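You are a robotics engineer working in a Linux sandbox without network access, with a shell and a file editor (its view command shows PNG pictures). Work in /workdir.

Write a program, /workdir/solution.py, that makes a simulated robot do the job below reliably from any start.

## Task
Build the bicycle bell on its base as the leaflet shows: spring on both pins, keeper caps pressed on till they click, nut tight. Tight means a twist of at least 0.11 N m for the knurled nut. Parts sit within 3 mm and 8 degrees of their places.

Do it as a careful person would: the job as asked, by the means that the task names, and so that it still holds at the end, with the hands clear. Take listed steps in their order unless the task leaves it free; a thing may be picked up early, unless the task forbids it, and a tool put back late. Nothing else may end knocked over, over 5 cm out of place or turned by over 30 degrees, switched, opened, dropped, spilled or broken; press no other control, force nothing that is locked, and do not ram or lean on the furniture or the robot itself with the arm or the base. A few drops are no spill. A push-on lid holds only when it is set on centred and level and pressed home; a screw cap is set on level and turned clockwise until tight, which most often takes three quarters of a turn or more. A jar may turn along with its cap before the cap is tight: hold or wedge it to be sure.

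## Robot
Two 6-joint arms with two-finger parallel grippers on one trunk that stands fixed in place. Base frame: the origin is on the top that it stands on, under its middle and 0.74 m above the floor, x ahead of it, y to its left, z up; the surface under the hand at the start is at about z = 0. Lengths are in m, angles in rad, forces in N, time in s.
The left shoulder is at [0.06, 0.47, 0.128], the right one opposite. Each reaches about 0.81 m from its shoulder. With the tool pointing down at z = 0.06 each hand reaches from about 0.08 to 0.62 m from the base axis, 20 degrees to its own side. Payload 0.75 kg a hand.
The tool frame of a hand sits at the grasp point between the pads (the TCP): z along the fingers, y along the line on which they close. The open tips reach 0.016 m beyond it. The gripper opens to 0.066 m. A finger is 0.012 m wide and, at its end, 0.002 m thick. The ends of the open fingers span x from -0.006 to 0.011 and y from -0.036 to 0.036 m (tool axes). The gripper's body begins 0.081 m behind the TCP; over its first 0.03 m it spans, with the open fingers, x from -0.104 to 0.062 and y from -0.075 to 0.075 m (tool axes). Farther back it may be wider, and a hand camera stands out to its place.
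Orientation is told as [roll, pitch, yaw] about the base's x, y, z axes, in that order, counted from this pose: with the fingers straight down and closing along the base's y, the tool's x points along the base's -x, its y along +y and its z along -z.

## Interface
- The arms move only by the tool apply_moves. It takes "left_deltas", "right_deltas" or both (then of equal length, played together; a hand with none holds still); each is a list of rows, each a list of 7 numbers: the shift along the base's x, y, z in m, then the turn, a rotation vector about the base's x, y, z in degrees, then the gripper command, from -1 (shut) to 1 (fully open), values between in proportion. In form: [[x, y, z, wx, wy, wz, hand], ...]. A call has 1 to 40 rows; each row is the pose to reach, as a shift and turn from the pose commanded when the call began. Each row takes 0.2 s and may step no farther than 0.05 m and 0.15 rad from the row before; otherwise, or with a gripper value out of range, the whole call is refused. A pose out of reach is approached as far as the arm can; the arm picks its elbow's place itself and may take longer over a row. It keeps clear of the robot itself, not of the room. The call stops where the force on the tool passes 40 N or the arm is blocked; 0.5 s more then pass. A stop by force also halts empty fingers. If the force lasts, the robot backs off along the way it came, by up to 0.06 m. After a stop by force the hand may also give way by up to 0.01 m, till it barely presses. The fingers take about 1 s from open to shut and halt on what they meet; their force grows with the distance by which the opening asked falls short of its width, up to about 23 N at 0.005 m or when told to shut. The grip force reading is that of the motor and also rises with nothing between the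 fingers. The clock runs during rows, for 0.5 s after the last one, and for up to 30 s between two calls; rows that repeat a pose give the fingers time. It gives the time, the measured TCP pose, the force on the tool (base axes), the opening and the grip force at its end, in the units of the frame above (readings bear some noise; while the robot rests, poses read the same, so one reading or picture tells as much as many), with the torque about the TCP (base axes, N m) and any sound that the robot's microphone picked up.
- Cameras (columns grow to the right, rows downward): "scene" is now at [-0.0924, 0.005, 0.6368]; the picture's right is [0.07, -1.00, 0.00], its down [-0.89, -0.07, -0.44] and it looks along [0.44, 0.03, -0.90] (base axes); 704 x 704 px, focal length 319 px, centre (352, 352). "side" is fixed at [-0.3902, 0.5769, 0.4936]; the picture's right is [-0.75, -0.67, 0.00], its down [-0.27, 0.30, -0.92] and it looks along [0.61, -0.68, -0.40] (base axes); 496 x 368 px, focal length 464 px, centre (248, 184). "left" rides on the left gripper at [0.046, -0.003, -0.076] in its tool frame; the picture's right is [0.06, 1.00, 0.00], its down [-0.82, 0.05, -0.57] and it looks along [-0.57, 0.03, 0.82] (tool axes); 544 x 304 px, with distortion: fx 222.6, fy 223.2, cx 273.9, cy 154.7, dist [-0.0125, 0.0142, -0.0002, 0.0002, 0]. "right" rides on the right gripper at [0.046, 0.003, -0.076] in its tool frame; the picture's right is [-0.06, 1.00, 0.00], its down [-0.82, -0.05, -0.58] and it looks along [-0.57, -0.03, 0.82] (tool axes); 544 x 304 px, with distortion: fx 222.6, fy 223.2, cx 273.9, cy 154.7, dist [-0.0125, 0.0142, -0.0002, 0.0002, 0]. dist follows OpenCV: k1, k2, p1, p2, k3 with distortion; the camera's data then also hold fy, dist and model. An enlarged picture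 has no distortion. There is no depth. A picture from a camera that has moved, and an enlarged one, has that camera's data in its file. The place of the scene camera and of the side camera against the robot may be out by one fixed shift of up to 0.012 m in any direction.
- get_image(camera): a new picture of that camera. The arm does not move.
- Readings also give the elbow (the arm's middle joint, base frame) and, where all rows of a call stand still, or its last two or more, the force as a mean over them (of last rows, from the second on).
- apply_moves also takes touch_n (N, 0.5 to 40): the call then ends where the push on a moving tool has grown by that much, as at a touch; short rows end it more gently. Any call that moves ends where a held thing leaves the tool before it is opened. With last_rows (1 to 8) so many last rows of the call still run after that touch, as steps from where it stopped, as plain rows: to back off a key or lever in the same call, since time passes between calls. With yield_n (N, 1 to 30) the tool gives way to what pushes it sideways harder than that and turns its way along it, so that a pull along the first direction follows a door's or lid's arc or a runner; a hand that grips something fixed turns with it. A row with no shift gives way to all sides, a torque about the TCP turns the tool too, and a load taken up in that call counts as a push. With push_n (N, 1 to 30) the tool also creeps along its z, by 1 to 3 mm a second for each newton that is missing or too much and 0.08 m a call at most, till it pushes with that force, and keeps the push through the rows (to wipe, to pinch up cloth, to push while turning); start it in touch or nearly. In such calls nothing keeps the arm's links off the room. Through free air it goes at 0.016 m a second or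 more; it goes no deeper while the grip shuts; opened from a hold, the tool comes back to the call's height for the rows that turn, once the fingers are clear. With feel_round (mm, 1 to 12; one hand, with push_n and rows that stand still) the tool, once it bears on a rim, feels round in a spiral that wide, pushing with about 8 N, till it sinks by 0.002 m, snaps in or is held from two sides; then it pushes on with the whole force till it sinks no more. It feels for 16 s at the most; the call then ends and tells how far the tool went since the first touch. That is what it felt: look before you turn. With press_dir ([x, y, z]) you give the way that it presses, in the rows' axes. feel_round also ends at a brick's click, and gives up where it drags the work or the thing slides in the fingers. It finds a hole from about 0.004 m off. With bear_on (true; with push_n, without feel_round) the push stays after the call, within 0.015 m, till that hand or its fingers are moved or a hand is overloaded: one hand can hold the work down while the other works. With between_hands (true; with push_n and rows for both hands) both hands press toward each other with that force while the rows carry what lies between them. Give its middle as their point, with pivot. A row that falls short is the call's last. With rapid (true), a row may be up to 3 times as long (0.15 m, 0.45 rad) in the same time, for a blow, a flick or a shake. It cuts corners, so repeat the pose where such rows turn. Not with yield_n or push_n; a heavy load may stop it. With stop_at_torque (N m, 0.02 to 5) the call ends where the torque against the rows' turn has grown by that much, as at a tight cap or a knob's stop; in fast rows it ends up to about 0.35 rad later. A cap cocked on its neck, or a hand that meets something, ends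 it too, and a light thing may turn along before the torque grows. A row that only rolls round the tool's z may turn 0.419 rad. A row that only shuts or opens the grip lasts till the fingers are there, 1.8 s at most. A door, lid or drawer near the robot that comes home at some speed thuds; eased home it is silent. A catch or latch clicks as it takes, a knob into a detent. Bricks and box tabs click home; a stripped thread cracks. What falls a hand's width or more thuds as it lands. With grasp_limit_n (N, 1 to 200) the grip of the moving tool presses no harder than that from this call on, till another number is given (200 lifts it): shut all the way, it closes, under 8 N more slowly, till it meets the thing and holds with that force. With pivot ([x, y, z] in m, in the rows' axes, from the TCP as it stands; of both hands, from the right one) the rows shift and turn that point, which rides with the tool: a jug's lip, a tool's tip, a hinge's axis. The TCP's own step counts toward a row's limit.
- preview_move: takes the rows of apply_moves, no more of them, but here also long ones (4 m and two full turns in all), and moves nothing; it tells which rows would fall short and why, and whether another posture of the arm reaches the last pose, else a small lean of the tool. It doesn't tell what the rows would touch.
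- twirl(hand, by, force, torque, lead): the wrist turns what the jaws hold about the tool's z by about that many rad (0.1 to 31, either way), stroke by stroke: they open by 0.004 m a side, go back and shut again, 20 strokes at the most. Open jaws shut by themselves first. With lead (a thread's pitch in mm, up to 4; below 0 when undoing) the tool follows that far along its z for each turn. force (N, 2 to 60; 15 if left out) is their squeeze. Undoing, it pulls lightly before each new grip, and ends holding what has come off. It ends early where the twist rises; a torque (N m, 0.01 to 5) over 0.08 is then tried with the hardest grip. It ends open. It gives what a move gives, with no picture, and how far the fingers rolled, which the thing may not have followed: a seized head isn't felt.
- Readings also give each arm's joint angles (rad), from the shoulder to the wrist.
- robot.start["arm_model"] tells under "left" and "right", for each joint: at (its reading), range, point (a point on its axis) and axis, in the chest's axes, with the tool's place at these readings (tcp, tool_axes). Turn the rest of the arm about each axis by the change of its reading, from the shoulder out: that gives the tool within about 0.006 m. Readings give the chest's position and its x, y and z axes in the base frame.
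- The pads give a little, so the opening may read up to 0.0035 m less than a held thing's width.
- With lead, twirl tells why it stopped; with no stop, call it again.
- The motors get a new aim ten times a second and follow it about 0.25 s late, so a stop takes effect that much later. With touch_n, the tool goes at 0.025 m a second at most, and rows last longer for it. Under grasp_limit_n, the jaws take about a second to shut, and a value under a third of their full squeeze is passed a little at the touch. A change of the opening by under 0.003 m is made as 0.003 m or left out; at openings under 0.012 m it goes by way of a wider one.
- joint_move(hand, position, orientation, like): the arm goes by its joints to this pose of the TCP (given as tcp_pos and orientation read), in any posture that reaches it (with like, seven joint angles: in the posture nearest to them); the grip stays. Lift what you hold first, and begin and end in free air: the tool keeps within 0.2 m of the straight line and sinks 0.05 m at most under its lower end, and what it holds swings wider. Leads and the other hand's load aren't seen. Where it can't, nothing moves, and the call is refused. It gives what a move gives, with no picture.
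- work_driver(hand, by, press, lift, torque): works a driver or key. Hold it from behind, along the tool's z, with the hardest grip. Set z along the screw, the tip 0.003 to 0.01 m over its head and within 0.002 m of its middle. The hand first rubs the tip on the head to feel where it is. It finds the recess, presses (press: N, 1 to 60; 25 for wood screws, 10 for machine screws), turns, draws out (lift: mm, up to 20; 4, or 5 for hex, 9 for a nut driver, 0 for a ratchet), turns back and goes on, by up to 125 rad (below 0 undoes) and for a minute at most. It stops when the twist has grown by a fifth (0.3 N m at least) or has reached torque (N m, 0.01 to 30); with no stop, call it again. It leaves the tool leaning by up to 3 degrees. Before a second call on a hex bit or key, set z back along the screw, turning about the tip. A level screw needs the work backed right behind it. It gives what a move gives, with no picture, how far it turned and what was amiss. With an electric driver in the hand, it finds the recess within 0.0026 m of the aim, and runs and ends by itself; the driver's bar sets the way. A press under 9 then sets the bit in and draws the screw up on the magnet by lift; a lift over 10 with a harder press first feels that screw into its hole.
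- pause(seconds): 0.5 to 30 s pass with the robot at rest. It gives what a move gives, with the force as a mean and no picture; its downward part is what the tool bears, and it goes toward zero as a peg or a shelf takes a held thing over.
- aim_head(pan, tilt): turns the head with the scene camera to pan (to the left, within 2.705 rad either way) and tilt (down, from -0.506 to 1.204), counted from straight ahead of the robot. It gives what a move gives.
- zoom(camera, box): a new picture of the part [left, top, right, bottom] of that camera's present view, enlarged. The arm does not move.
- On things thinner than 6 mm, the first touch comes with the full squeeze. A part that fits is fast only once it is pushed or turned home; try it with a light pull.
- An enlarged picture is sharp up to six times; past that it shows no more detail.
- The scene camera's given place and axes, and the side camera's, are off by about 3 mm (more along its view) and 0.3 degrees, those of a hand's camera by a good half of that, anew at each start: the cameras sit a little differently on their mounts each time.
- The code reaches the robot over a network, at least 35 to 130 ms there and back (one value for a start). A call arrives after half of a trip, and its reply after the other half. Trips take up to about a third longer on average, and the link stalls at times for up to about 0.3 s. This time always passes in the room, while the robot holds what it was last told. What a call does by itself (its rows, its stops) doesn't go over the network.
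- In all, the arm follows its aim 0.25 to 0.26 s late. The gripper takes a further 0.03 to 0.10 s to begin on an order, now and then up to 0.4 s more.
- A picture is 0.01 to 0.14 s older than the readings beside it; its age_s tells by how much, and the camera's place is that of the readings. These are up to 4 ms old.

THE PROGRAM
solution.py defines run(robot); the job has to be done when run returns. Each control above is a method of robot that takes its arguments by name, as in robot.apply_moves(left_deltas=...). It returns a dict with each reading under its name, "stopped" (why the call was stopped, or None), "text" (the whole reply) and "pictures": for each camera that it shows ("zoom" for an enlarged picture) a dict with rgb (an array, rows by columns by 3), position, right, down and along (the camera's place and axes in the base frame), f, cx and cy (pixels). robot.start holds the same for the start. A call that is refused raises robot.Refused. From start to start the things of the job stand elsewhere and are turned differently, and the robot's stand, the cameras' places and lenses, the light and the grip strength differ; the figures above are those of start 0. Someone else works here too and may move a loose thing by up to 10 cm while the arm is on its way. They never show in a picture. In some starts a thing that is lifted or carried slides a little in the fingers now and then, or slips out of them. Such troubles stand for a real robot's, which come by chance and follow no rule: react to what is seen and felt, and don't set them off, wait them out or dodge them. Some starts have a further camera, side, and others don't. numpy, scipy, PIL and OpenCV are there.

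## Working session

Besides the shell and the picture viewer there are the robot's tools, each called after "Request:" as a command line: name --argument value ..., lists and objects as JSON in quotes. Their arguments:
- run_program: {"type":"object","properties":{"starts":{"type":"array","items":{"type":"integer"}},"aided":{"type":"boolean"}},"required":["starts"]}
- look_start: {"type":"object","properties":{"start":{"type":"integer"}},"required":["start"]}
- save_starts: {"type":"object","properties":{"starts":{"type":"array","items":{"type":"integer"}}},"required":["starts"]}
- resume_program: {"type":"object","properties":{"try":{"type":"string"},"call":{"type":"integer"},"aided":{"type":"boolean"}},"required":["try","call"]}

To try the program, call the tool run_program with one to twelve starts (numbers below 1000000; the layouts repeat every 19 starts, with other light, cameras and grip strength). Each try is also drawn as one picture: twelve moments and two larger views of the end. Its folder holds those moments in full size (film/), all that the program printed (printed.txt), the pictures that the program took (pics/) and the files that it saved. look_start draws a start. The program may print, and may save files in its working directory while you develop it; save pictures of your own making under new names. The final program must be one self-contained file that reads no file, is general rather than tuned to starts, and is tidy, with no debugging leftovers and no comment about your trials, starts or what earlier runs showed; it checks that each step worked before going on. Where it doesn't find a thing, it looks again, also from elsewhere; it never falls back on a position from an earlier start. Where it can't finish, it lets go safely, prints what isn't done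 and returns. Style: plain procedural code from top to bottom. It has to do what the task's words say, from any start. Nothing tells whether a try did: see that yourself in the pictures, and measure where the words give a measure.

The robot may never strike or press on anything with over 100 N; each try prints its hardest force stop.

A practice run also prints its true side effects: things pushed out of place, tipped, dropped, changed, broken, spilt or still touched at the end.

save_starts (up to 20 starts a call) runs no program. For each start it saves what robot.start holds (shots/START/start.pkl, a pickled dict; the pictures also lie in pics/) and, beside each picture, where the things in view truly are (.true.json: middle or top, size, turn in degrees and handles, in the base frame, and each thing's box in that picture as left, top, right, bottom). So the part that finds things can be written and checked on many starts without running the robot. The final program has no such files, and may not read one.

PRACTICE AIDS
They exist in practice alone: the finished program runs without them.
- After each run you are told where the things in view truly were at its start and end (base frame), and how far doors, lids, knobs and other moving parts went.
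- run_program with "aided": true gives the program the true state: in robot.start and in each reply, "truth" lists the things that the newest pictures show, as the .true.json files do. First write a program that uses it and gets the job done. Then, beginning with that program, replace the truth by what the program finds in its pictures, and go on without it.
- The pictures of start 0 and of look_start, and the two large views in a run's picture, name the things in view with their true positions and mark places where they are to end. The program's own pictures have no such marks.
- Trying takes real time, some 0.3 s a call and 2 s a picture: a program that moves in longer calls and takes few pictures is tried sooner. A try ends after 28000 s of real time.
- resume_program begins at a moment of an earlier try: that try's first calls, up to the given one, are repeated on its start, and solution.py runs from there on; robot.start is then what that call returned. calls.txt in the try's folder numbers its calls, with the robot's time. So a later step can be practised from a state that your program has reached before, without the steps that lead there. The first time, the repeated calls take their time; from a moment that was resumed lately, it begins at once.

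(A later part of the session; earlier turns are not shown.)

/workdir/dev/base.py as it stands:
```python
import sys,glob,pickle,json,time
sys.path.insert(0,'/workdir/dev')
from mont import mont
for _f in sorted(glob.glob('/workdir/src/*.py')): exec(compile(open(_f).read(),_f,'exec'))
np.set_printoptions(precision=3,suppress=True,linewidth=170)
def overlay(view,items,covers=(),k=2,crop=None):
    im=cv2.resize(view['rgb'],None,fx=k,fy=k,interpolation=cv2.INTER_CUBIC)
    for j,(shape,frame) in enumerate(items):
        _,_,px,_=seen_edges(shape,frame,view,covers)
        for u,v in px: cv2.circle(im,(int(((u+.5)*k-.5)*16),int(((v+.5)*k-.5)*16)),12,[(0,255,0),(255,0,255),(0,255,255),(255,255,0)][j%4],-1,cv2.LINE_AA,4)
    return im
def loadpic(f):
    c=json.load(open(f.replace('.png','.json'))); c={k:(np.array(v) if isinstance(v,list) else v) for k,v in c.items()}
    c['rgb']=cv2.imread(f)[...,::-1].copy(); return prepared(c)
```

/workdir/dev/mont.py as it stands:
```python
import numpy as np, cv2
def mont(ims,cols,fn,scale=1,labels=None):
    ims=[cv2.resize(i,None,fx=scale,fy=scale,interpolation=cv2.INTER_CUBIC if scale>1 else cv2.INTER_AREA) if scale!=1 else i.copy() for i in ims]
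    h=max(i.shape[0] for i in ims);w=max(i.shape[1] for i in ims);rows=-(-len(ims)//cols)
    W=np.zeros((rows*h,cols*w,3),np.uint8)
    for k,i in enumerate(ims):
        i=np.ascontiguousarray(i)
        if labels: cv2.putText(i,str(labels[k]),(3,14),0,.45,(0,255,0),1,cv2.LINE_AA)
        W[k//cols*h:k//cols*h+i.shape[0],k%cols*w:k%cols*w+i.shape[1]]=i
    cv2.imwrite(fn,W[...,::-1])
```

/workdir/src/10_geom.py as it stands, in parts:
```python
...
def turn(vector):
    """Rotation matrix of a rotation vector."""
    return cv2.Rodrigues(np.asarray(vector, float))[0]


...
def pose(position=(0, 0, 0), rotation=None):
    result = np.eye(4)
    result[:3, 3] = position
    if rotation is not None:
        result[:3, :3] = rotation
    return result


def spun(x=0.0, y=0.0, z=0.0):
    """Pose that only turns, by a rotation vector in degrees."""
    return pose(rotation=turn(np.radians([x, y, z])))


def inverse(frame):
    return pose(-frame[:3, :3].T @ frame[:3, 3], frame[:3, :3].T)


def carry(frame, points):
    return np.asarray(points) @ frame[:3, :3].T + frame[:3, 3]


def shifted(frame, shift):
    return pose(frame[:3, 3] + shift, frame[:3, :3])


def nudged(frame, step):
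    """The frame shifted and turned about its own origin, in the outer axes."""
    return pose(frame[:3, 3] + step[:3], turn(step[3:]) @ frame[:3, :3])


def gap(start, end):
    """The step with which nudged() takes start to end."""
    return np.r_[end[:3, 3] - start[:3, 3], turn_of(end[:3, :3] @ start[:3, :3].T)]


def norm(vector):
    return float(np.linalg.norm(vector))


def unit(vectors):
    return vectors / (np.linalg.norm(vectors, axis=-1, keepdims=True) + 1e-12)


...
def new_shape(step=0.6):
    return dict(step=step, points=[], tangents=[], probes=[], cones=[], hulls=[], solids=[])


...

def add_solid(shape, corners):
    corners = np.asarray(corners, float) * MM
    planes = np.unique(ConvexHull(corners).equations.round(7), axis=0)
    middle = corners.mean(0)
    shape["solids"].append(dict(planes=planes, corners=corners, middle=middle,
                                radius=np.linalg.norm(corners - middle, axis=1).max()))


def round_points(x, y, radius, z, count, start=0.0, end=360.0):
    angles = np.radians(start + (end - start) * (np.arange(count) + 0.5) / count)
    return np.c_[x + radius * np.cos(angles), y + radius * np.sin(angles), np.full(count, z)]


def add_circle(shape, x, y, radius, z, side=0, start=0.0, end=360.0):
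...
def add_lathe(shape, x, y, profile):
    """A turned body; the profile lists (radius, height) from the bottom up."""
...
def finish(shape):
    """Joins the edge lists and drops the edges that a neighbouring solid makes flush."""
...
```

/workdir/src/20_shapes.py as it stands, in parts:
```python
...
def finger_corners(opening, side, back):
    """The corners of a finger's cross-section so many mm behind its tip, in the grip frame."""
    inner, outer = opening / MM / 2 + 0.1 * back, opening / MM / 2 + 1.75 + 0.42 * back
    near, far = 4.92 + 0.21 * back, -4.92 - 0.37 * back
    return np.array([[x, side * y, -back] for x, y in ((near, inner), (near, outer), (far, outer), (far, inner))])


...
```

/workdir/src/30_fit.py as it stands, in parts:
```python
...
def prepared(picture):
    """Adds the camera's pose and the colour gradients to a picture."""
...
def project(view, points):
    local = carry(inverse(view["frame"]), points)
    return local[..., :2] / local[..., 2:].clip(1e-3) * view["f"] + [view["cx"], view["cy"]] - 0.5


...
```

```bash
cd /workdir; cat > src/40_arm.py <<'E'

# ---------------------------------------------------------------- moving the arms
# Friction and gravity keep the tool some millimetres off its command. The offset is steady while
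# the tool goes down, so exact places are reached from above, and each hand learns its offset on the way.

JOINTS = [0, 1, 3, 4, 5, 6]
DOWN = np.diag([-1.0, 1.0, -1.0])
UP = np.array([0.0, 0.0, 1.0])
FULL_OPENING = 0.066
WAIST_PLAY = 0.0028


def new_hand(robot, name):
    model = robot.start["arm_model"][name]
    at, points = np.array(model["at"])[JOINTS], np.array(model["point"])[JOINTS]
    upper = points[2] - points[1]
    side = 1 if name == "left" else -1
    hand = dict(
        robot=robot, name=name, side=side, grip=1.0, held=None, parked=False,
        shoulder=points[1] + robot.start["chest position"], sense=np.sign(model["axis"][0][2]),
        links=(norm(upper), norm(points[4] - points[2]), norm(model["tcp"] - points[4])),
        bend=math.atan2(np.cross(model["axis"][1], UP) @ upper, upper[2]) - at[1],
        limits=np.array(model["range"])[JOINTS],
        lead=np.zeros(6), lean=np.eye(3), offset=np.zeros(3), tips=np.array([0, 0, 0.016]))
    take_readings(hand, robot.start)
    hand["command"] = hand["read"].copy()
    return hand


def arm_pose(hand, angles):
    """The tool's pose, the elbow and the wrist at these joint angles."""
    upper, fore, tool = hand["links"]
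    waist = turn([0, 0, hand["sense"] * angles[0]])
    elbow = hand["shoulder"] + upper * (waist @ turn([0, angles[1] + hand["bend"], 0]))[:, 2]
    axes = waist @ turn([0, angles[1] + angles[2], 0])
    wrist = elbow + fore * axes[:, 2]
    axes = axes @ turn([0, 0, hand["sense"] * angles[3]]) @ turn([0, angles[4], 0]) @ turn([0, 0, hand["sense"] * angles[5]])
    return pose(wrist + tool * axes[:, 2], axes), elbow, wrist


def arm_angles(hand, frame):
    """Joint angles for a tool pose; out of reach, the arm is stretched toward it."""
    upper, fore, tool = hand["links"]
    x, y, z = frame[:3, 3] - tool * frame[:3, 2] - hand["shoulder"]
    fold = math.acos(min(1.0, (x * x + y * y + z * z - upper ** 2 - fore ** 2) / (2 * upper * fore)))
    lift = math.atan2(math.hypot(x, y), z) - math.atan2(fore * math.sin(fold), upper + fore * math.cos(fold))
    waist = math.atan2(y, x)
    rest = (turn([0, 0, waist]) @ turn([0, lift + fold, 0])).T @ frame[:3, :3]
    return np.array([hand["sense"] * waist, lift - hand["bend"], fold + hand["bend"],
                     hand["sense"] * math.atan2(rest[1, 2], rest[0, 2]), math.acos(np.clip(rest[2, 2], -1, 1)),
                     hand["sense"] * math.atan2(rest[2, 1], -rest[2, 0])])


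def strain(hand, angles):
    """How awkward a posture is: 0 when easy, infinite where the arm cannot work."""
    spare = np.minimum(angles - hand["limits"][:, 0], hand["limits"][:, 1] - angles).min()
    if spare < 0.05 or angles[2] < 0.6 or angles[4] < 0.4 or abs(angles[3]) > 1.5:
        return math.inf
    return 4 * max(0, 1.05 - angles[2]) + 4 * max(0, 0.25 - spare) + 2 * max(0, 0.8 - angles[4]) + 0.3 * abs(angles[3])


def take_readings(hand, reply):
    name = hand["name"]
    hand["read"] = pose(reply[name + "_tcp_pos"],
                        Rotation.from_euler("xyz", reply[name + "_orientation"]).as_matrix() @ DOWN)
    hand["opening"] = reply[name + "_gripper_width"]
    hand["reply"] = reply


def true_tool(hand):
    """The tool's pose, corrected by what the hand's camera has shown."""
    return pose(hand["read"][:3, 3] + hand["offset"], hand["lean"] @ hand["read"][:3, :3])


def grip_frame(hand):
    """The tool's axes, with the origin midway between the fingertips."""
    return true_tool(hand) @ pose(hand["tips"])


def as_read(hand, frame):
    """The tool pose that the readings show when the fingertips are at this frame."""
    tool = frame @ pose(-hand["tips"])
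    return pose(tool[:3, 3] - hand["offset"], hand["lean"].T @ tool[:3, :3])


def send(hand, commands, **options):
    """Plays commanded tool poses, with as many rows between them as the step limits need."""
    poses, last = [], hand["command"]
    for command in commands:
        step = gap(last, command)
        count = max(1, math.ceil(norm(step[:3]) / 0.045), math.ceil(norm(step[3:]) / 0.14))
        poses += [nudged(last, step * (index + 1) / count) for index in range(count)]
        last = command
    hand["parked"] = False
    while poses:
        steps = np.array([gap(hand["command"], item) for item in poses[:40]])
        count = len(steps) if np.linalg.norm(steps[:, 3:], axis=1).max() < 2.8 else 19
        rows = np.c_[steps[:count, :3], np.degrees(steps[:count, 3:]), np.full(count, hand["grip"])]
        reply = hand["robot"].apply_moves(**{hand["name"] + "_deltas": rows.tolist()}, **options)
        hand["command"], poses = poses[count - 1], poses[count:]
        take_readings(hand, reply)
        if reply["stopped"] or "out of reach" in reply["text"]:
            hand["command"] = nudged(hand["read"], hand["lead"])
            return False
    return True


def set_opening(hand, opening, **options):
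    hand["grip"] = float(np.clip(2 * opening / FULL_OPENING - 1, -1, 1))
    send(hand, [hand["command"]], **options)


def glide(hand, frame, pace=0.02):
    """Moves the fingertips straight to a frame, by at most pace (m) a row."""
    start = hand["command"]
    step = gap(start, nudged(as_read(hand, frame), hand["lead"]))
    count = max(1, math.ceil(norm(step[:3]) / pace))
    return send(hand, [nudged(start, step * min(1, (index + 1) / count)) for index in range(count + 1)])


def sink(hand, frame, point=np.zeros(3), back=UP, last=2.0 * MM):
    """Brings the fingertips to a frame from the direction back, in shrinking steps, steering by the readings.

    Gives how far a point of the grip frame ends beside its place, and how far short of it."""
    goal = carry(frame, point)
    radius = (goal - hand["shoulder"]) * [1, 1, 0]
    across = unit(np.cross(UP, radius))
    # A stretched arm sinks by more than it is told for as long as its shoulder sticks.
    swing = arm_angles(hand, shifted(hand["read"], MM * UP))[1] - arm_angles(hand, hand["read"])[1]
    excess = float(np.clip(1 + norm(radius) * swing / MM, 1, 3))
    play, level, stalls = np.zeros(3), None, 0
    for _ in range(30):
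        here = grip_frame(hand)
        miss, askew = goal - carry(here, point), gap(here, frame)[3:]
        height = -miss @ back
        miss = miss + height * back
        stalls = stalls + 1 if level is not None and level - height < 0.3 * MM / excess else 0
        if height < 0.4 * last or stalls > 7:
            break
        step = (height if height < 1.4 * last else max(last, 0.35 * height)) / excess
        gain = 1.0 if level is None else 0.7 if height > 8 * MM else 0.5
        if height < 8 * MM or norm(askew) < 0.006:
            askew = np.zeros(3)
        elif level is not None:
            askew = 0.8 * askew
        slack = across * WAIST_PLAY * norm(radius) * np.clip(miss @ across / (0.8 * MM), -1, 1)
        shift = gain * miss - step * back + slack - play - np.cross(askew, here[:3, :3] @ (hand["tips"] + point))
        play, level = slack, height
        if not send(hand, [nudged(hand["command"], np.r_[shift, askew])] * (2 if norm(shift) > 4 * MM else 1)):
            break
        hand["lead"] = np.clip(gap(hand["read"], shifted(hand["command"], -play)), -0.06, 0.06)
        trace('   sink %.1f' % (step * 1e3), (goal - carry(grip_frame(hand), point)) * 1e3, np.degrees(gap(grip_frame(hand), frame)[3:]))
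    miss = goal - carry(grip_frame(hand), point)
    return norm(miss - (miss @ back) * back), -miss @ back
E
cat >> dev/base.py <<'E'
DEBUG=None
def trace(*a):
    if DEBUG: print(*[np.round(x,2) if isinstance(x,(np.ndarray,float)) else x for x in a],file=DEBUG,flush=True)
E
cat > /tmp/t.py <<'E'
exec(open('/workdir/dev/base.py').read())
class F: pass
for n in (0,5,8):
  r=F(); r.start=pickle.load(open(f'shots/{n}/start.pkl','rb'))
  for nm in('left','right'):
    h=new_hand(r,nm); q=arm_angles(h,h['read']); print(h['bend'],h['links'],q-np.array(r.start[nm+'_joint angles'])[JOINTS],np.abs(arm_pose(h,q)[0]-h['read']).max())
    q=np.array([.3,.2,1.4,.5,1.2,-2.]); print(arm_angles(h,arm_pose(h,q)[0])-q)
o=pickle.load(open('runs/012_start5/out.pkl','rb'))
r.start=o['start']; h=new_hand(r,'left')
for c in o['log'][::17][:8]:
    take_readings(h,c[2]); print(arm_angles(h,h['read'])-np.array(c[2]['left_joint angles'])[JOINTS])
print(o['log'][5][2]['text'])
E
python /tmp/t.py; grep -v '^   ' runs/012_start5/printed.txt | head -30
```

```text
0.19605424187630127 (0.3058804014643632, 0.29994334465028555, 0.19971286888931317) [-0.     0.001 -0.001 -0.001  0.    -0.   ] 3.3306690738754696e-16
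[ 0. -0.  0. -0.  0.  0.]
0.1958838445876656 (0.3058533962538262, 0.3000102331588041, 0.1997039308576574) [-0.001  0.003 -0.006  0.001  0.004  0.002] 2.220446049250313e-16
[-0. -0.  0.  0.  0.  0.]
0.19569712331963313 (0.3058449443754138, 0.30006107711597657, 0.19971407061096122) [-0.001 -0.001  0.002 -0.001 -0.001 -0.001] 3.3306690738754696e-16
[ 0. -0.  0. -0.  0.  0.]
0.19588397323848517 (0.3058586274735437, 0.3000241823586892, 0.19970605899671645) [ 0.001 -0.    -0.001 -0.001 -0.001  0.001] 1.1102230246251565e-16
[-0. -0.  0. -0.  0.  0.]
0.1958969717977484 (0.30583905898364255, 0.3000038333088429, 0.19971394543196028) [ 0.    -0.001  0.001 -0.001 -0.001  0.002] 3.3306690738754696e-16
[-0. -0.  0. -0.  0.  0.]
0.1960348299676164 (0.3059159034767562, 0.299930541959301, 0.1998166659715851) [ 0.001 -0.001  0.001 -0.001 -0.002  0.003] 4.440892098500626e-16
[-0. -0.  0.  0.  0.  0.]
[-0.001  0.001 -0.001 -0.    -0.     0.001]
[ 0.001 -0.001  0.    -0.    -0.001 -0.   ]
[-0.    -0.001  0.004  0.    -0.002  0.002]
[ 0.    -0.     0.001  0.001  0.     0.002]
[-0.     0.001 -0.    -0.    -0.001 -0.   ]
[-0.002  0.    -0.003 -0.     0.002 -0.002]
[-0.    -0.002  0.001  0.    -0.    -0.   ]
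[-0.    -0.     0.     0.    -0.001 -0.   ]
clock: 14.0
left_tcp_pos: [0.2495, 0.2705, 0.1153]
left_orientation: [0.002, 0.0, -0.702]
left_ft_force: [-0.3, -1.2, 3.3]
left_ft_torque: [0.11, 0.14, 0.04]
left_gripper_width: 0.066
left_gripper_force: 0.1
left_joint angles: [0.812, -0.195, 0.0, 2.175, -0.002, 1.164, 0.11]
left_elbow: [0.06, 0.4701, 0.4338]
right_tcp_pos: [0.2611, -0.4712, 0.2573]
right_orientation: [0.014, 0.011, 0.0]
right_ft_force: [4.7, -0.2, 3.0]
right_ft_torque: [-0.03, 0.08, 0.0]
right_gripper_width: 0.066
right_gripper_force: 0.1
right_joint angles: [-0.017, -0.51, 0.0, 1.953, 0.014, 1.71, -0.017]
right_elbow: [-0.0339, -0.468, 0.4189]
left joints allow a turn about the tool's z of: [3.142, -2.967]
chest position: [-0.0001, -0.0002, 0.1279]
chest axes: [[1.0, 0.0, 0.0], [0.0, 1.0, 0.0], [0.0, 0.0, 1.0]]
head pan, tilt: [-0.045, 0.981]
l [  1.  -2. -10.] 8 [ 0.5 -0.8] 4 [0.4 0. ] 0.3 [-0.   0.1 -1.4] [  2.  -2. -11.  22.  -7.   2.]
l [-1. -3.  6.] 5 [0.2 0.3] 5 [ 0.3 -0.2] 0.3 [ 0.   0.3 -1.3] [  0.  -2.  -3.  -9. -32.   7.]
l [-1.  0. -1.] 4 [ 0.9 -0.9] 1 [ 2.  -5.8] 1.2 [-0.1  0.3 -2.7] [ -1.  -0.  14. -28.  -2.  -1.]
l [3. 1. 4.] 6 [ 0.7 -0. ] 4 [ 0.7 -0.5] 0.2 [ 0.2 -0.3  0. ] [ -0.  -0.  19. -45. -41.  10.]
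l [  1.  -1. -29.] 8 [0.7 0.3] 4 [0.1 0.3] 0.1 [ 1.   0.2 -9.3] [  1.  -2. -10.  25.   6.   3.]
r [ 1.  2. -6.] 7 [ 0.4 -0.1] 4 [0.3 0.4] 0.3 [ 0.3  0.2 -1.6] [  1.   1.  -7. -17.   1.  -1.]
r [-0.  2.  6.] 5 [0.5 0. ] 3 [0.5 0.6] 0.3 [ 0.1  0.1 -0.3] [  0.   0.   4.  13. -26.  -2.]
r [-2.  2. -3.] 6 [ 0.5 -2.2] 2 [ 0.4 -1.1] 1.4 [-0.1  0.1 -2.5] [-0.  1.  7. 17.  4.  4.]
r [ 2. -2. 18.] 4 [ 0.7 -0.5] 4 [0.3 0.1] 0.5 [-0.  -0.2 -1.4] [ -1.   0.  24.  46. -35.  -5.]
r [  1.   1. -31.] 8 [0.3 0.6] 4 [0.3 0. ] 0.2 [ 0.4  0.1 -8.6] [ -0.   2.  -7. -15.   9.   2.]
```

```bash
cd /workdir; python - <<'E'
import re
s=open('src/10_geom.py').read()
old=s[s.index('def add_solid'):s.index('def round_points')]
new='''def add_solid(shape, corners):
    corners = np.asarray(corners, float) * MM
    hull, middle = ConvexHull(corners), corners.mean(0)
    radius = np.linalg.norm(corners - middle, axis=1).max()
    spacing = np.clip(radius / 10, 1.2 * MM, 10 * MM)
    skin = np.concatenate([np.linspace(corners[a], corners[b], int(norm(corners[a] - corners[b]) / spacing) + 2)
                           for face in hull.simplices for a, b in zip(face, np.roll(face, 1))])
    skin = skin[np.unique(np.round(skin / spacing), axis=0, return_index=True)[1]]
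    shape["solids"].append(dict(planes=np.unique(hull.equations.round(7), axis=0), corners=corners, skin=skin,
                                middle=middle, radius=radius))


'''
s=s.replace(old,new); open('src/10_geom.py','w').write(s)
E
cat > src/50_clear.py <<'E'

# ---------------------------------------------------------------- keeping clear

BODY = np.array([[x, y, z] for x in (-106, 62) for y in (-75, 75) for z in (-175, -96)]) * MM
ARM_RADIUS = 0.05


def robot_shape(hands):
    """The mast and the arms' feet."""
    shape = new_shape(20)
    add_lathe(shape, 0, 0, [(56, 0), (56, 30), (38, 30), (38, 420)])
    for hand in hands:
        add_lathe(shape, *hand["shoulder"][:2] / MM, [(105, 0), (105, 60), (65, 60), (65, 160)])
    return finish(shape)


def obstacles(placed):
    """Joins shapes, given with their frames, to one set of surface points and one of solids."""
    points, planes = [], []
    for shape, frame in placed:
        for solid in shape["solids"]:
            points.append(carry(frame, solid["skin"]))
            normals = solid["planes"][:, :3] @ frame[:3, :3].T
            planes.append(np.c_[normals, solid["planes"][:, 3] - normals @ frame[:3, 3]])
    starts = np.cumsum([0] + [len(item) for item in planes[:-1]])
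    return dict(points=np.concatenate(points), planes=np.concatenate(planes), starts=starts)


def room_for(blocks, points):
    """For each point, its distance from the nearest solid or from the table, rather too small than too large."""
    beyond = points @ blocks["planes"][:, :3].T + blocks["planes"][:, 3]
    return np.minimum(np.maximum.reduceat(beyond, blocks["starts"], axis=1).min(1), points[:, 2])


def clearance(blocks, frame, opening):
    """The room around the fingertips, and the room around the rest of the hand, at a grip frame."""
    local = carry(inverse(frame), blocks["points"])
    x, y, back = local[:, 0], np.abs(local[:, 1]) - opening / 2, -local[:, 2]
    finger = np.maximum.reduce([-back, back - 0.1, 0.1 * back - y, 0.92 * (y - 1.75 * MM - 0.42 * back),
                                0.98 * (x - 4.92 * MM - 0.21 * back), 0.94 * (-x - 4.92 * MM - 0.37 * back)])
    body = np.linalg.norm(np.maximum(BODY[0] - local, local - BODY[-1]).clip(0), axis=1)
    tips = np.r_[finger_corners(opening, -1, 0), finger_corners(opening, 1, 0)] * MM
    room = room_for(blocks, carry(frame, np.r_[tips, BODY]))
    return min(finger.min(), room[:8].min()), min(body.min(), room[8:].min())


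def arm_clearance(blocks, hand, angles):
    _, elbow, wrist = arm_pose(hand, angles)
    return room_for(blocks, np.linspace(wrist, elbow, 6)).min() - ARM_RADIUS


def raised(hand, angles, height):
    """The posture with the tool lifted to a height, drawn in as far as the reach asks."""
    frame = arm_pose(hand, angles)[0]
    frame[2, 3] = max(frame[2, 3], height)
    while arm_angles(hand, frame)[2] < 0.6:
        frame[:2, 3] -= 0.01 * unit(frame[:2, 3] - hand["shoulder"][:2])
    return arm_angles(hand, frame)


def along_route(stops, step, eased=False):
    """Postures along straight lines between the stops, at most step (rad) apart."""
    marks = np.r_[0, np.cumsum(np.abs(np.diff(stops, axis=0)).max(1) + 1e-6)]
    shares = np.linspace(0, 1, int((1.5 if eased else 1) * marks[-1] / step) + 3)
    if eased:
        shares = shares * shares * (3 - 2 * shares)
    return np.array([np.interp(shares * marks[-1], marks, column) for column in np.transpose(stops)]).T


def travel_room(blocks, hand, angles):
    frame = arm_pose(hand, angles)[0] @ pose(hand["tips"])
    room = min(*clearance(blocks, frame, hand["opening"]), arm_clearance(blocks, hand, angles))
    if hand["held"]:
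        load = np.concatenate([solid["corners"][::3] for solid in hand["held"]["shape"]["solids"]])
        room = min(room, room_for(blocks, carry(frame @ hand["hold"], load)).min())
    return room


def travel(blocks, hand, frame):
    """Takes the fingertips to a frame in free air, by the lowest route that keeps clear."""
    start, goal = arm_angles(hand, hand["read"]), arm_angles(hand, as_read(hand, frame))
    ends = np.array([travel_room(blocks, hand, start), travel_room(blocks, hand, goal)])
    levels = [arm_pose(hand, angles)[0][2, 3] for angles in (start, goal)]
    best = -math.inf, None
    for first, second in ((0, 0.02), (0.04, 0.04), (0.04, 0.1), (0.1, 0.04), (0.1, 0.1), (0.17, 0.1), (0.1, 0.17), (0.2, 0.2)):
        stops = [start, raised(hand, start, levels[0] + first), raised(hand, goal, levels[1] + second), goal]
        postures = along_route(stops, 0.05)
        apart = np.abs(postures[:, None] - [start, goal]).max(2)
        wanted = np.minimum((ends + 0.05 * apart).min(1) - 3 * MM, 0.04)
        score = min(travel_room(blocks, hand, angles) - room for angles, room in zip(postures, wanted))
        best = max(best, (score, stops), key=lambda item: item[0])
        if score >= 0:
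            break
    trace('  travel', hand['name'], first, second, best[0] * 1e3, ends * 1e3)
    commands, reach = [], norm(hand["read"][:2, 3] - hand["shoulder"][:2])
    postures = along_route(best[1], 0.12, eased=True)
    for share, angles in zip(np.linspace(0, 1, len(postures)), postures):
        tool = arm_pose(hand, angles)[0]
        sag = 0.085 * (norm(tool[:2, 3] - hand["shoulder"][:2]) - reach)
        lead = hand["lead"] * (1 - share * np.array([1, 1, 0, 1, 1, 1])) + [0, 0, sag, 0, 0, 0]
        commands.append(nudged(tool, lead))
    hand["lead"] = lead
    return send(hand, commands[1:] + commands[-1:])


def park(blocks, hand):
    if not hand["parked"]:
        travel(blocks, hand, pose([*hand["shoulder"][:2] + [0.2, 0], 0.23], DOWN))
        hand["parked"] = True
E
cat > solution.py <<'E'
exec(open('/workdir/dev/base.py').read())
def run(robot):
    H={n:new_hand(robot,n) for n in('left','right')}; B=obstacles([(robot_shape(H.values()),np.eye(4))])
    for h in H.values(): park(B,h)
    robot.aim_head(pan=0,tilt=1.15)
    r=robot.get_image(camera='scene'); W=prepared(r['pictures']['scene']); out=dict(scene=r['pictures']['scene'],truth=r.get('truth'),start={k:v for k,v in robot.start.items() if k!='pictures'},tiles=[])
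    px=project(W,np.array([[x,y,0] for x in(-.05,.55) for y in(-.42,.42)])); lo=px.min(0).astype(int); hi=px.max(0).astype(int)
    for v in range(lo[1],hi[1],118):
        for u in range(lo[0],hi[0],118):
            p=robot.zoom(camera='scene',box=[u,v,u+118,v+118])['pictures']['zoom']; p['rgb']=cv2.imencode('.png',p['rgb'])[1]; out['tiles'].append(((u,v),p))
    print(len(out['tiles']),p['f'],p['cx'],u,W['f'])
    if robot.start['left_tcp_pos'][1]>.2:
      h=H['left']
      for T in ([.085,.0,.02],[.06,.03,.02],[.0,.06,.02]):
        s=gap(h['command'],pose(T,spun(z=0)[:3,:3]@DOWN)); print(robot.preview_move(left_deltas=[[*(s[:3]*[1,1,0]),0,0,0,1],[*s[:3],0,0,0,1]])['text'][:500])
    pickle.dump(out,open('out.pkl','wb'))
E
```

```text
(no output)
```

Request:
run_program --starts '[0,1,2,3,4,5,6,7,8,9]' --aided true

```text
start 0: the program ran to its end; ended at 13 s after 19 calls; force stops 0; side effects: none; picture: runs/013_start0/film.png
truly, at the start (base frame, m): thumb lever middle [0.169, 0.236, 0.032], turned -110.0 degrees; return spring middle [0.142, 0.142, 0.025], turned -110.0 degrees; step gear middle [0.088, 0.273, 0.027], turned -110.0 degrees; bell rotor middle [0.1, -0.017, 0.013], turned -52.0 degrees; striker ring middle [0.156, -0.121, 0.025], turned -83.0 degrees; striker ring middle [0.162, -0.176, 0.025], turned -83.0 degrees; bell dome middle [0.323, 0.123, 0.018], turned -9.0 degrees; keeper cap middle [0.168, -0.226, 0.024], turned -83.0 degrees; keeper cap middle [0.174, -0.27, 0.024], turned -83.0 degrees; knurled nut middle [0.376, -0.183, 0.007], turned 66.0 degrees; leaflet middle [0.525, -0.019, 0.133], turned -83.0 degrees; dome board middle [0.219, -0.184, 0.013], turned -83.0 degrees; gear board middle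 [0.117, 0.204, 0.016], turned -110.0 degrees
truly, at the end (base frame, m): thumb lever middle [0.169, 0.236, 0.032], turned -110.0 degrees; return spring middle [0.142, 0.142, 0.025], turned -110.0 degrees; step gear middle [0.088, 0.273, 0.027], turned -110.0 degrees; bell rotor middle [0.1, -0.017, 0.013], turned -52.0 degrees; striker ring middle [0.156, -0.121, 0.025], turned -83.0 degrees; striker ring middle [0.162, -0.176, 0.025], turned -83.0 degrees; bell dome middle [0.323, 0.123, 0.018], turned -9.0 degrees; keeper cap middle [0.168, -0.226, 0.024], turned -83.0 degrees; keeper cap middle [0.174, -0.27, 0.024], turned -83.0 degrees; knurled nut middle [0.376, -0.183, 0.007], turned 66.0 degrees; dome board middle [0.219, -0.184, 0.013], turned -83.0 degrees; gear board middle [0.117, 0.204, 0.016], turned -110.0 degrees; stock pack middle [0.622, -0.47, 0.03], turned -98.0 degrees
12 1905.6 -769.6 481 319.4
every row is in reach
left hand would fall short: row 2 (row 2: the arm would meet the robot's body; short by 0.039 m and 0.0 rad; no clear posture reaches the last pose from here)
left hand would fall short: row 2 (row 2: the arm would meet the robot's body; short by 0.17 m and 0.0 rad; no clear posture reaches the last pose from here)

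start 1: the program ran to its end; ended at 10 s after 12 calls; force stops 0; side effects: none; picture: runs/013_start1/film.png
truly, at the start (base frame, m): thumb lever middle [0.282, 0.262, 0.032], turned -93.0 degrees; return spring middle [0.283, 0.164, 0.025], turned -93.0 degrees; step gear middle [0.194, 0.275, 0.027], turned -93.0 degrees; bell rotor middle [0.345, 0.164, 0.014], turned 32.0 degrees; striker ring middle [0.224, -0.167, 0.025], turned -93.0 degrees; striker ring middle [0.222, -0.222, 0.025], turned -93.0 degrees; bell dome middle [0.377, 0.04, 0.021], turned -176.0 degrees; keeper cap middle [0.22, -0.272, 0.024], turned -93.0 degrees; keeper cap middle [0.218, -0.317, 0.024], turned -93.0 degrees; knurled nut middle [0.241, -0.015, 0.007], turned 176.0 degrees; gear board middle [0.241, 0.217, 0.016], turned -93.0 degrees; dome board middle [0.276, -0.24, 0.013], turned -93.0 degrees; leaflet middle [0.615, 0.144, 0.133], turned -81.0 degrees
truly, at the end (base frame, m): thumb lever middle [0.282, 0.262, 0.032], turned -93.0 degrees; return spring middle [0.283, 0.164, 0.025], turned -93.0 degrees; step gear middle [0.194, 0.275, 0.027], turned -93.0 degrees; bell rotor middle [0.345, 0.164, 0.014], turned 32.0 degrees; striker ring middle [0.224, -0.167, 0.025], turned -93.0 degrees; striker ring middle [0.222, -0.222, 0.025], turned -93.0 degrees; bell dome middle [0.377, 0.04, 0.021], turned -176.0 degrees; keeper cap middle [0.22, -0.272, 0.024], turned -93.0 degrees; keeper cap middle [0.218, -0.317, 0.024], turned -93.0 degrees; knurled nut middle [0.241, -0.015, 0.007], turned 176.0 degrees; dome board middle [0.276, -0.24, 0.013], turned -93.0 degrees; gear board middle [0.241, 0.217, 0.016], turned -93.0 degrees
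8 1751.2 -877.0 499 293.5

start 2: the program ran to its end; ended at 10 s after 12 calls; force stops 0; side effects: none; picture: runs/013_start2/film.png
truly, at the start (base frame, m): thumb lever middle [0.385, 0.35, 0.032], turned -116.0 degrees; return spring middle [0.348, 0.259, 0.025], turned -116.0 degrees; step gear middle [0.309, 0.395, 0.027], turned -116.0 degrees; bell rotor middle [0.313, 0.199, 0.014], turned -132.0 degrees; striker ring middle [0.292, -0.083, 0.025], turned -89.0 degrees; striker ring middle [0.293, -0.138, 0.025], turned -89.0 degrees; bell dome middle [0.332, -0.322, 0.018], turned 95.0 degrees; keeper cap middle [0.294, -0.188, 0.024], turned -89.0 degrees; keeper cap middle [0.295, -0.233, 0.024], turned -89.0 degrees; knurled nut middle [0.236, -0.016, 0.007], turned -32.0 degrees; dome board middle [0.349, -0.153, 0.013], turned -89.0 degrees; gear board middle [0.33, 0.324, 0.016], turned -116.0 degrees; leaflet middle [0.592, 0.075, 0.133], turned -89.0 degrees
truly, at the end (base frame, m): thumb lever middle [0.385, 0.35, 0.032], turned -116.0 degrees; return spring middle [0.348, 0.259, 0.025], turned -116.0 degrees; step gear middle [0.309, 0.395, 0.027], turned -116.0 degrees; bell rotor middle [0.313, 0.199, 0.014], turned -132.0 degrees; striker ring middle [0.292, -0.083, 0.025], turned -89.0 degrees; striker ring middle [0.293, -0.138, 0.025], turned -89.0 degrees; bell dome middle [0.332, -0.322, 0.018], turned 95.0 degrees; keeper cap middle [0.294, -0.188, 0.024], turned -89.0 degrees; keeper cap middle [0.295, -0.233, 0.024], turned -89.0 degrees; knurled nut middle [0.236, -0.016, 0.007], turned -32.0 degrees; gear board middle [0.33, 0.324, 0.016], turned -116.0 degrees; dome board middle [0.349, -0.153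, 0.013], turned -89.0 degrees
8 1715.8 -900.9 503 287.6

start 3: the program ran to its end; ended at 9 s after 22 calls; force stops 0; side effects: none; picture: runs/013_start3/film.png
truly, at the start (base frame, m): thumb lever middle [0.198, 0.261, 0.032], turned -63.0 degrees; return spring middle [0.249, 0.177, 0.025], turned -63.0 degrees; step gear middle [0.117, 0.227, 0.027], turned -63.0 degrees; bell rotor middle [0.311, -0.015, 0.013], turned 2.0 degrees; striker ring middle [0.137, -0.156, 0.025], turned -94.0 degrees; striker ring middle [0.133, -0.211, 0.025], turned -94.0 degrees; bell dome middle [0.301, -0.341, 0.025], turned -130.0 degrees; keeper cap middle [0.129, -0.26, 0.024], turned -94.0 degrees; keeper cap middle [0.126, -0.305, 0.024], turned -94.0 degrees; knurled nut middle [0.073, -0.033, 0.007], turned 12.0 degrees; dome board middle [0.187, -0.23, 0.013], turned -94.0 degrees; leaflet middle [0.494, 0.0, 0.133], turned -78.0 degrees; stock pack middle [0.572, -0.52, 0.03], turned -98.0 degrees
truly, at the end (base frame, m): thumb lever middle [0.198, 0.261, 0.032], turned -63.0 degrees; return spring middle [0.249, 0.177, 0.025], turned -63.0 degrees; step gear middle [0.117, 0.227, 0.027], turned -63.0 degrees; bell rotor middle [0.311, -0.015, 0.013], turned 2.0 degrees; striker ring middle [0.137, -0.156, 0.025], turned -94.0 degrees; striker ring middle [0.133, -0.211, 0.025], turned -94.0 degrees; bell dome middle [0.301, -0.341, 0.025], turned -130.0 degrees; keeper cap middle [0.129, -0.26, 0.024], turned -94.0 degrees; keeper cap middle [0.126, -0.305, 0.024], turned -94.0 degrees; knurled nut middle [0.073, -0.033, 0.007], turned 12.0 degrees; dome board middle [0.187, -0.23, 0.013], turned -94.0 degrees; gear board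 middle [0.186, 0.201, 0.016], turned -63.0 degrees; stock pack middle [0.572, -0.52, 0.03], turned -98.0 degrees
15 2051.2 -1366.2 581 343.8
every row is in reach
left hand would fall short: row 2 (row 2: the arm would meet the robot's body; short by 0.04 m and 0.0 rad; no clear posture reaches the last pose from here)
left hand would fall short: row 2 (row 2: the arm would meet the robot's body; short by 0.176 m and 0.0 rad; no clear posture reaches the last pose from here)

start 4: the program ran to its end; ended at 8 s after 15 calls; force stops 0; side effects: none; picture: runs/013_start4/film.png
truly, at the start (base frame, m): thumb lever middle [0.311, 0.153, 0.032], turned -85.0 degrees; return spring middle [0.327, 0.057, 0.025], turned -85.0 degrees; step gear middle [0.223, 0.152, 0.027], turned -85.0 degrees; bell rotor middle [0.161, -0.21, 0.013], turned 136.0 degrees; striker ring middle [0.294, -0.287, 0.025], turned -88.0 degrees; striker ring middle [0.296, -0.342, 0.025], turned -88.0 degrees; bell dome middle [0.411, -0.207, 0.024], turned -89.0 degrees; keeper cap middle [0.298, -0.392, 0.024], turned -88.0 degrees; keeper cap middle [0.299, -0.436, 0.024], turned -88.0 degrees; knurled nut middle [0.296, -0.225, 0.007], turned -161.0 degrees; dome board middle [0.352, -0.355, 0.013], turned -88.0 degrees; leaflet middle [0.613, -0.14, 0.133], turned -96.0 degrees
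truly, at the end (base frame, m): thumb lever middle [0.311, 0.153, 0.032], turned -85.0 degrees; return spring middle [0.327, 0.057, 0.025], turned -85.0 degrees; step gear middle [0.223, 0.152, 0.027], turned -85.0 degrees; bell rotor middle [0.161, -0.21, 0.013], turned 136.0 degrees; striker ring middle [0.294, -0.287, 0.025], turned -88.0 degrees; striker ring middle [0.296, -0.342, 0.025], turned -88.0 degrees; bell dome middle [0.411, -0.207, 0.024], turned -89.0 degrees; keeper cap middle [0.298, -0.392, 0.024], turned -88.0 degrees; keeper cap middle [0.299, -0.436, 0.024], turned -88.0 degrees; knurled nut middle [0.296, -0.225, 0.007], turned -161.0 degrees; dome board middle [0.352, -0.355, 0.013], turned -88.0 degrees; gear board middle [0.278, 0.102, 0.016], turned -85.0 degrees
8 1829.3 -823.3 490 306.6
every row is in reach
left hand would fall short: row 2 (row 2: the arm would meet the robot's body; short by 0.04 m and 0.0 rad; no clear posture reaches the last pose from here)
left hand would fall short: row 2 (row 2: the arm would meet the robot's body; short by 0.174 m and 0.0 rad; no clear posture reaches the last pose from here)

start 5: the program ran to its end; ended at 10 s after 19 calls; force stops 0; side effects: none; picture: runs/013_start5/film.png
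truly, at the start (base frame, m): thumb lever middle [0.162, 0.212, 0.032], turned -88.0 degrees; return spring middle [0.172, 0.115, 0.025], turned -88.0 degrees; step gear middle [0.074, 0.217, 0.027], turned -88.0 degrees; bell rotor middle [0.136, 0.037, 0.014], turned -72.0 degrees; striker ring middle [0.18, -0.198, 0.025], turned -55.0 degrees; striker ring middle [0.211, -0.243, 0.025], turned -55.0 degrees; bell dome middle [0.35, -0.207, 0.032], turned -140.0 degrees; keeper cap middle [0.24, -0.284, 0.024], turned -55.0 degrees; keeper cap middle [0.266, -0.321, 0.024], turned -55.0 degrees; knurled nut middle [0.133, -0.02, 0.007], turned 89.0 degrees; dome board middle [0.265, -0.224, 0.013], turned -55.0 degrees; leaflet middle [0.547, 0.124, 0.133], turned -90.0 degrees; gear board middle [0.126, 0.163, 0.016], turned -88.0 degrees
truly, at the end (base frame, m): thumb lever middle [0.162, 0.212, 0.032], turned -88.0 degrees; return spring middle [0.172, 0.115, 0.025], turned -88.0 degrees; step gear middle [0.074, 0.217, 0.027], turned -88.0 degrees; bell rotor middle [0.136, 0.037, 0.014], turned -72.0 degrees; striker ring middle [0.18, -0.198, 0.025], turned -55.0 degrees; striker ring middle [0.211, -0.243, 0.025], turned -55.0 degrees; bell dome middle [0.35, -0.207, 0.032], turned -140.0 degrees; keeper cap middle [0.24, -0.284, 0.024], turned -55.0 degrees; keeper cap middle [0.266, -0.321, 0.024], turned -55.0 degrees; knurled nut middle [0.133, -0.02, 0.007], turned 89.0 degrees; dome board middle [0.265, -0.224, 0.013], turned -55.0 degrees; gear board middle [0.126, 0.163, 0.016], turned -88.0 degrees; stock pack middle [0.622, -0.52, 0.03], turned -98.0 degrees
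15 2179.0 -1276.7 566 365.2

start 6: the program ran to its end; ended at 10 s after 12 calls; force stops 0; side effects: none; picture: runs/013_start6/film.png
truly, at the start (base frame, m): thumb lever middle [0.273, 0.304, 0.032], turned -57.0 degrees; return spring middle [0.332, 0.227, 0.025], turned -57.0 degrees; step gear middle [0.195, 0.262, 0.027], turned -57.0 degrees; bell rotor middle [0.256, 0.119, 0.027], turned -111.0 degrees; striker ring middle [0.197, -0.189, 0.025], turned -78.0 degrees; striker ring middle [0.209, -0.242, 0.025], turned -78.0 degrees; bell dome middle [0.411, -0.034, 0.018], turned 180.0 degrees; keeper cap middle [0.22, -0.291, 0.024], turned -78.0 degrees; keeper cap middle [0.229, -0.335, 0.024], turned -78.0 degrees; knurled nut middle [0.144, 0.004, 0.007], turned 24.0 degrees; gear board middle [0.267, 0.244, 0.016], turned -57.0 degrees; dome board middle [0.266, -0.245, 0.013], turned -78.0 degrees; leaflet middle [0.592, 0.067, 0.133], turned -85.0 degrees
truly, at the end (base frame, m): thumb lever middle [0.273, 0.304, 0.032], turned -57.0 degrees; return spring middle [0.332, 0.227, 0.025], turned -57.0 degrees; step gear middle [0.195, 0.262, 0.027], turned -57.0 degrees; bell rotor middle [0.256, 0.119, 0.027], turned -111.0 degrees; striker ring middle [0.197, -0.189, 0.025], turned -78.0 degrees; striker ring middle [0.209, -0.242, 0.025], turned -78.0 degrees; bell dome middle [0.411, -0.034, 0.018], turned 180.0 degrees; keeper cap middle [0.22, -0.291, 0.024], turned -78.0 degrees; keeper cap middle [0.229, -0.335, 0.024], turned -78.0 degrees; knurled nut middle [0.144, 0.004, 0.007], turned 24.0 degrees; gear board middle [0.267, 0.244, 0.016], turned -57.0 degrees; dome board middle [0.266, -0.245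, 0.013], turned -78.0 degrees
8 1575.1 -1002.3 520 264.0

start 7: the program ran to its end; ended at 10 s after 12 calls; force stops 0; side effects: none; picture: runs/013_start7/film.png
truly, at the start (base frame, m): thumb lever middle [0.114, 0.264, 0.032], turned -81.0 degrees; return spring middle [0.137, 0.169, 0.025], turned -81.0 degrees; step gear middle [0.026, 0.257, 0.027], turned -81.0 degrees; bell rotor middle [0.104, -0.004, 0.013], turned 136.0 degrees; striker ring middle [0.148, -0.084, 0.025], turned -90.0 degrees; striker ring middle [0.148, -0.139, 0.025], turned -90.0 degrees; bell dome middle [0.242, -0.298, 0.018], turned -157.0 degrees; knurled nut middle [0.131, -0.299, 0.007], turned 143.0 degrees; leaflet middle [0.425, 0.22, 0.133], turned -80.0 degrees; dome board middle [0.203, -0.153, 0.013], turned -90.0 degrees; gear board middle [0.084, 0.211, 0.016], turned -81.0 degrees
truly, at the end (base frame, m): thumb lever middle [0.114, 0.264, 0.032], turned -81.0 degrees; return spring middle [0.137, 0.169, 0.025], turned -81.0 degrees; step gear middle [0.026, 0.257, 0.027], turned -81.0 degrees; bell rotor middle [0.104, -0.004, 0.013], turned 136.0 degrees; striker ring middle [0.148, -0.084, 0.025], turned -90.0 degrees; striker ring middle [0.148, -0.139, 0.025], turned -90.0 degrees; bell dome middle [0.242, -0.298, 0.018], turned -157.0 degrees; knurled nut middle [0.131, -0.299, 0.007], turned 143.0 degrees; leaflet middle [0.425, 0.22, 0.133], turned -80.0 degrees; stock pack middle [0.572, -0.47, 0.03], turned -98.0 degrees; gear board middle [0.084, 0.211, 0.016], turned -81.0 degrees; dome board middle [0.203, -0.153, 0.013], turned -90.0 degrees
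8 1591.4 -990.4 518 266.7

start 8: the program ran to its end; ended at 10 s after 19 calls; force stops 0; side effects: none; picture: runs/013_start8/film.png
truly, at the start (base frame, m): thumb lever middle [0.206, -0.214, 0.032], turned 86.0 degrees; return spring middle [0.205, -0.117, 0.025], turned 86.0 degrees; step gear middle [0.293, -0.227, 0.027], turned 86.0 degrees; bell rotor middle [0.312, -0.09, 0.027], turned 136.0 degrees; striker ring middle [0.239, 0.114, 0.025], turned 75.0 degrees; striker ring middle [0.253, 0.167, 0.025], turned 75.0 degrees; bell dome middle [0.343, 0.182, 0.018], turned -159.0 degrees; keeper cap middle [0.266, 0.215, 0.024], turned 75.0 degrees; keeper cap middle [0.278, 0.259, 0.024], turned 75.0 degrees; knurled nut middle [0.066, -0.037, 0.007], turned -174.0 degrees; gear board middle [0.247, -0.169, 0.016], turned 86.0 degrees; dome board middle [0.204, 0.196, 0.013], turned 75.0 degrees
truly, at the end (base frame, m): thumb lever middle [0.206, -0.214, 0.032], turned 86.0 degrees; return spring middle [0.205, -0.117, 0.025], turned 86.0 degrees; step gear middle [0.293, -0.227, 0.027], turned 86.0 degrees; bell rotor middle [0.312, -0.09, 0.027], turned 136.0 degrees; striker ring middle [0.239, 0.114, 0.025], turned 75.0 degrees; striker ring middle [0.253, 0.167, 0.025], turned 75.0 degrees; bell dome middle [0.343, 0.182, 0.018], turned -159.0 degrees; keeper cap middle [0.266, 0.215, 0.024], turned 75.0 degrees; keeper cap middle [0.278, 0.259, 0.024], turned 75.0 degrees; knurled nut middle [0.066, -0.037, 0.007], turned -174.0 degrees; dome board middle [0.204, 0.196, 0.013], turned 75.0 degrees; gear board middle [0.247, -0.169, 0.016], turned 86.0 degrees
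15 2136.2 -1306.6 571 358.0

start 9: the program ran to its end; ended at 10 s after 19 calls; force stops 0; side effects: none; picture: runs/013_start9/film.png
truly, at the start (base frame, m): thumb lever middle [0.264, 0.142, 0.032], turned -120.0 degrees; return spring middle [0.221, 0.054, 0.025], turned -120.0 degrees; step gear middle [0.192, 0.192, 0.027], turned -120.0 degrees; bell rotor middle [0.327, 0.068, 0.008], turned 86.0 degrees; striker ring middle [0.276, -0.223, 0.025], turned -84.0 degrees; striker ring middle [0.281, -0.278, 0.025], turned -84.0 degrees; bell dome middle [0.413, -0.062, 0.018], turned 169.0 degrees; keeper cap middle [0.286, -0.327, 0.024], turned -84.0 degrees; keeper cap middle [0.291, -0.372, 0.024], turned -84.0 degrees; knurled nut middle [0.174, -0.291, 0.007], turned -175.0 degrees; dome board middle [0.338, -0.287, 0.013], turned -84.0 degrees; gear board middle [0.208, 0.12, 0.016], turned -120.0 degrees; leaflet middle [0.603, -0.092, 0.133], turned -96.0 degrees
truly, at the end (base frame, m): thumb lever middle [0.264, 0.142, 0.032], turned -120.0 degrees; return spring middle [0.221, 0.054, 0.025], turned -120.0 degrees; step gear middle [0.192, 0.192, 0.027], turned -120.0 degrees; bell rotor middle [0.327, 0.068, 0.008], turned 86.0 degrees; striker ring middle [0.276, -0.223, 0.025], turned -84.0 degrees; striker ring middle [0.281, -0.278, 0.025], turned -84.0 degrees; bell dome middle [0.413, -0.062, 0.018], turned 169.0 degrees; keeper cap middle [0.286, -0.327, 0.024], turned -84.0 degrees; keeper cap middle [0.291, -0.372, 0.024], turned -84.0 degrees; knurled nut middle [0.174, -0.291, 0.007], turned -175.0 degrees; dome board middle [0.338, -0.287, 0.013], turned -84.0 degrees; gear board middle [0.208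, 0.12, 0.016], turned -120.0 degrees
15 2147.7 -1300.6 570 360.0
```

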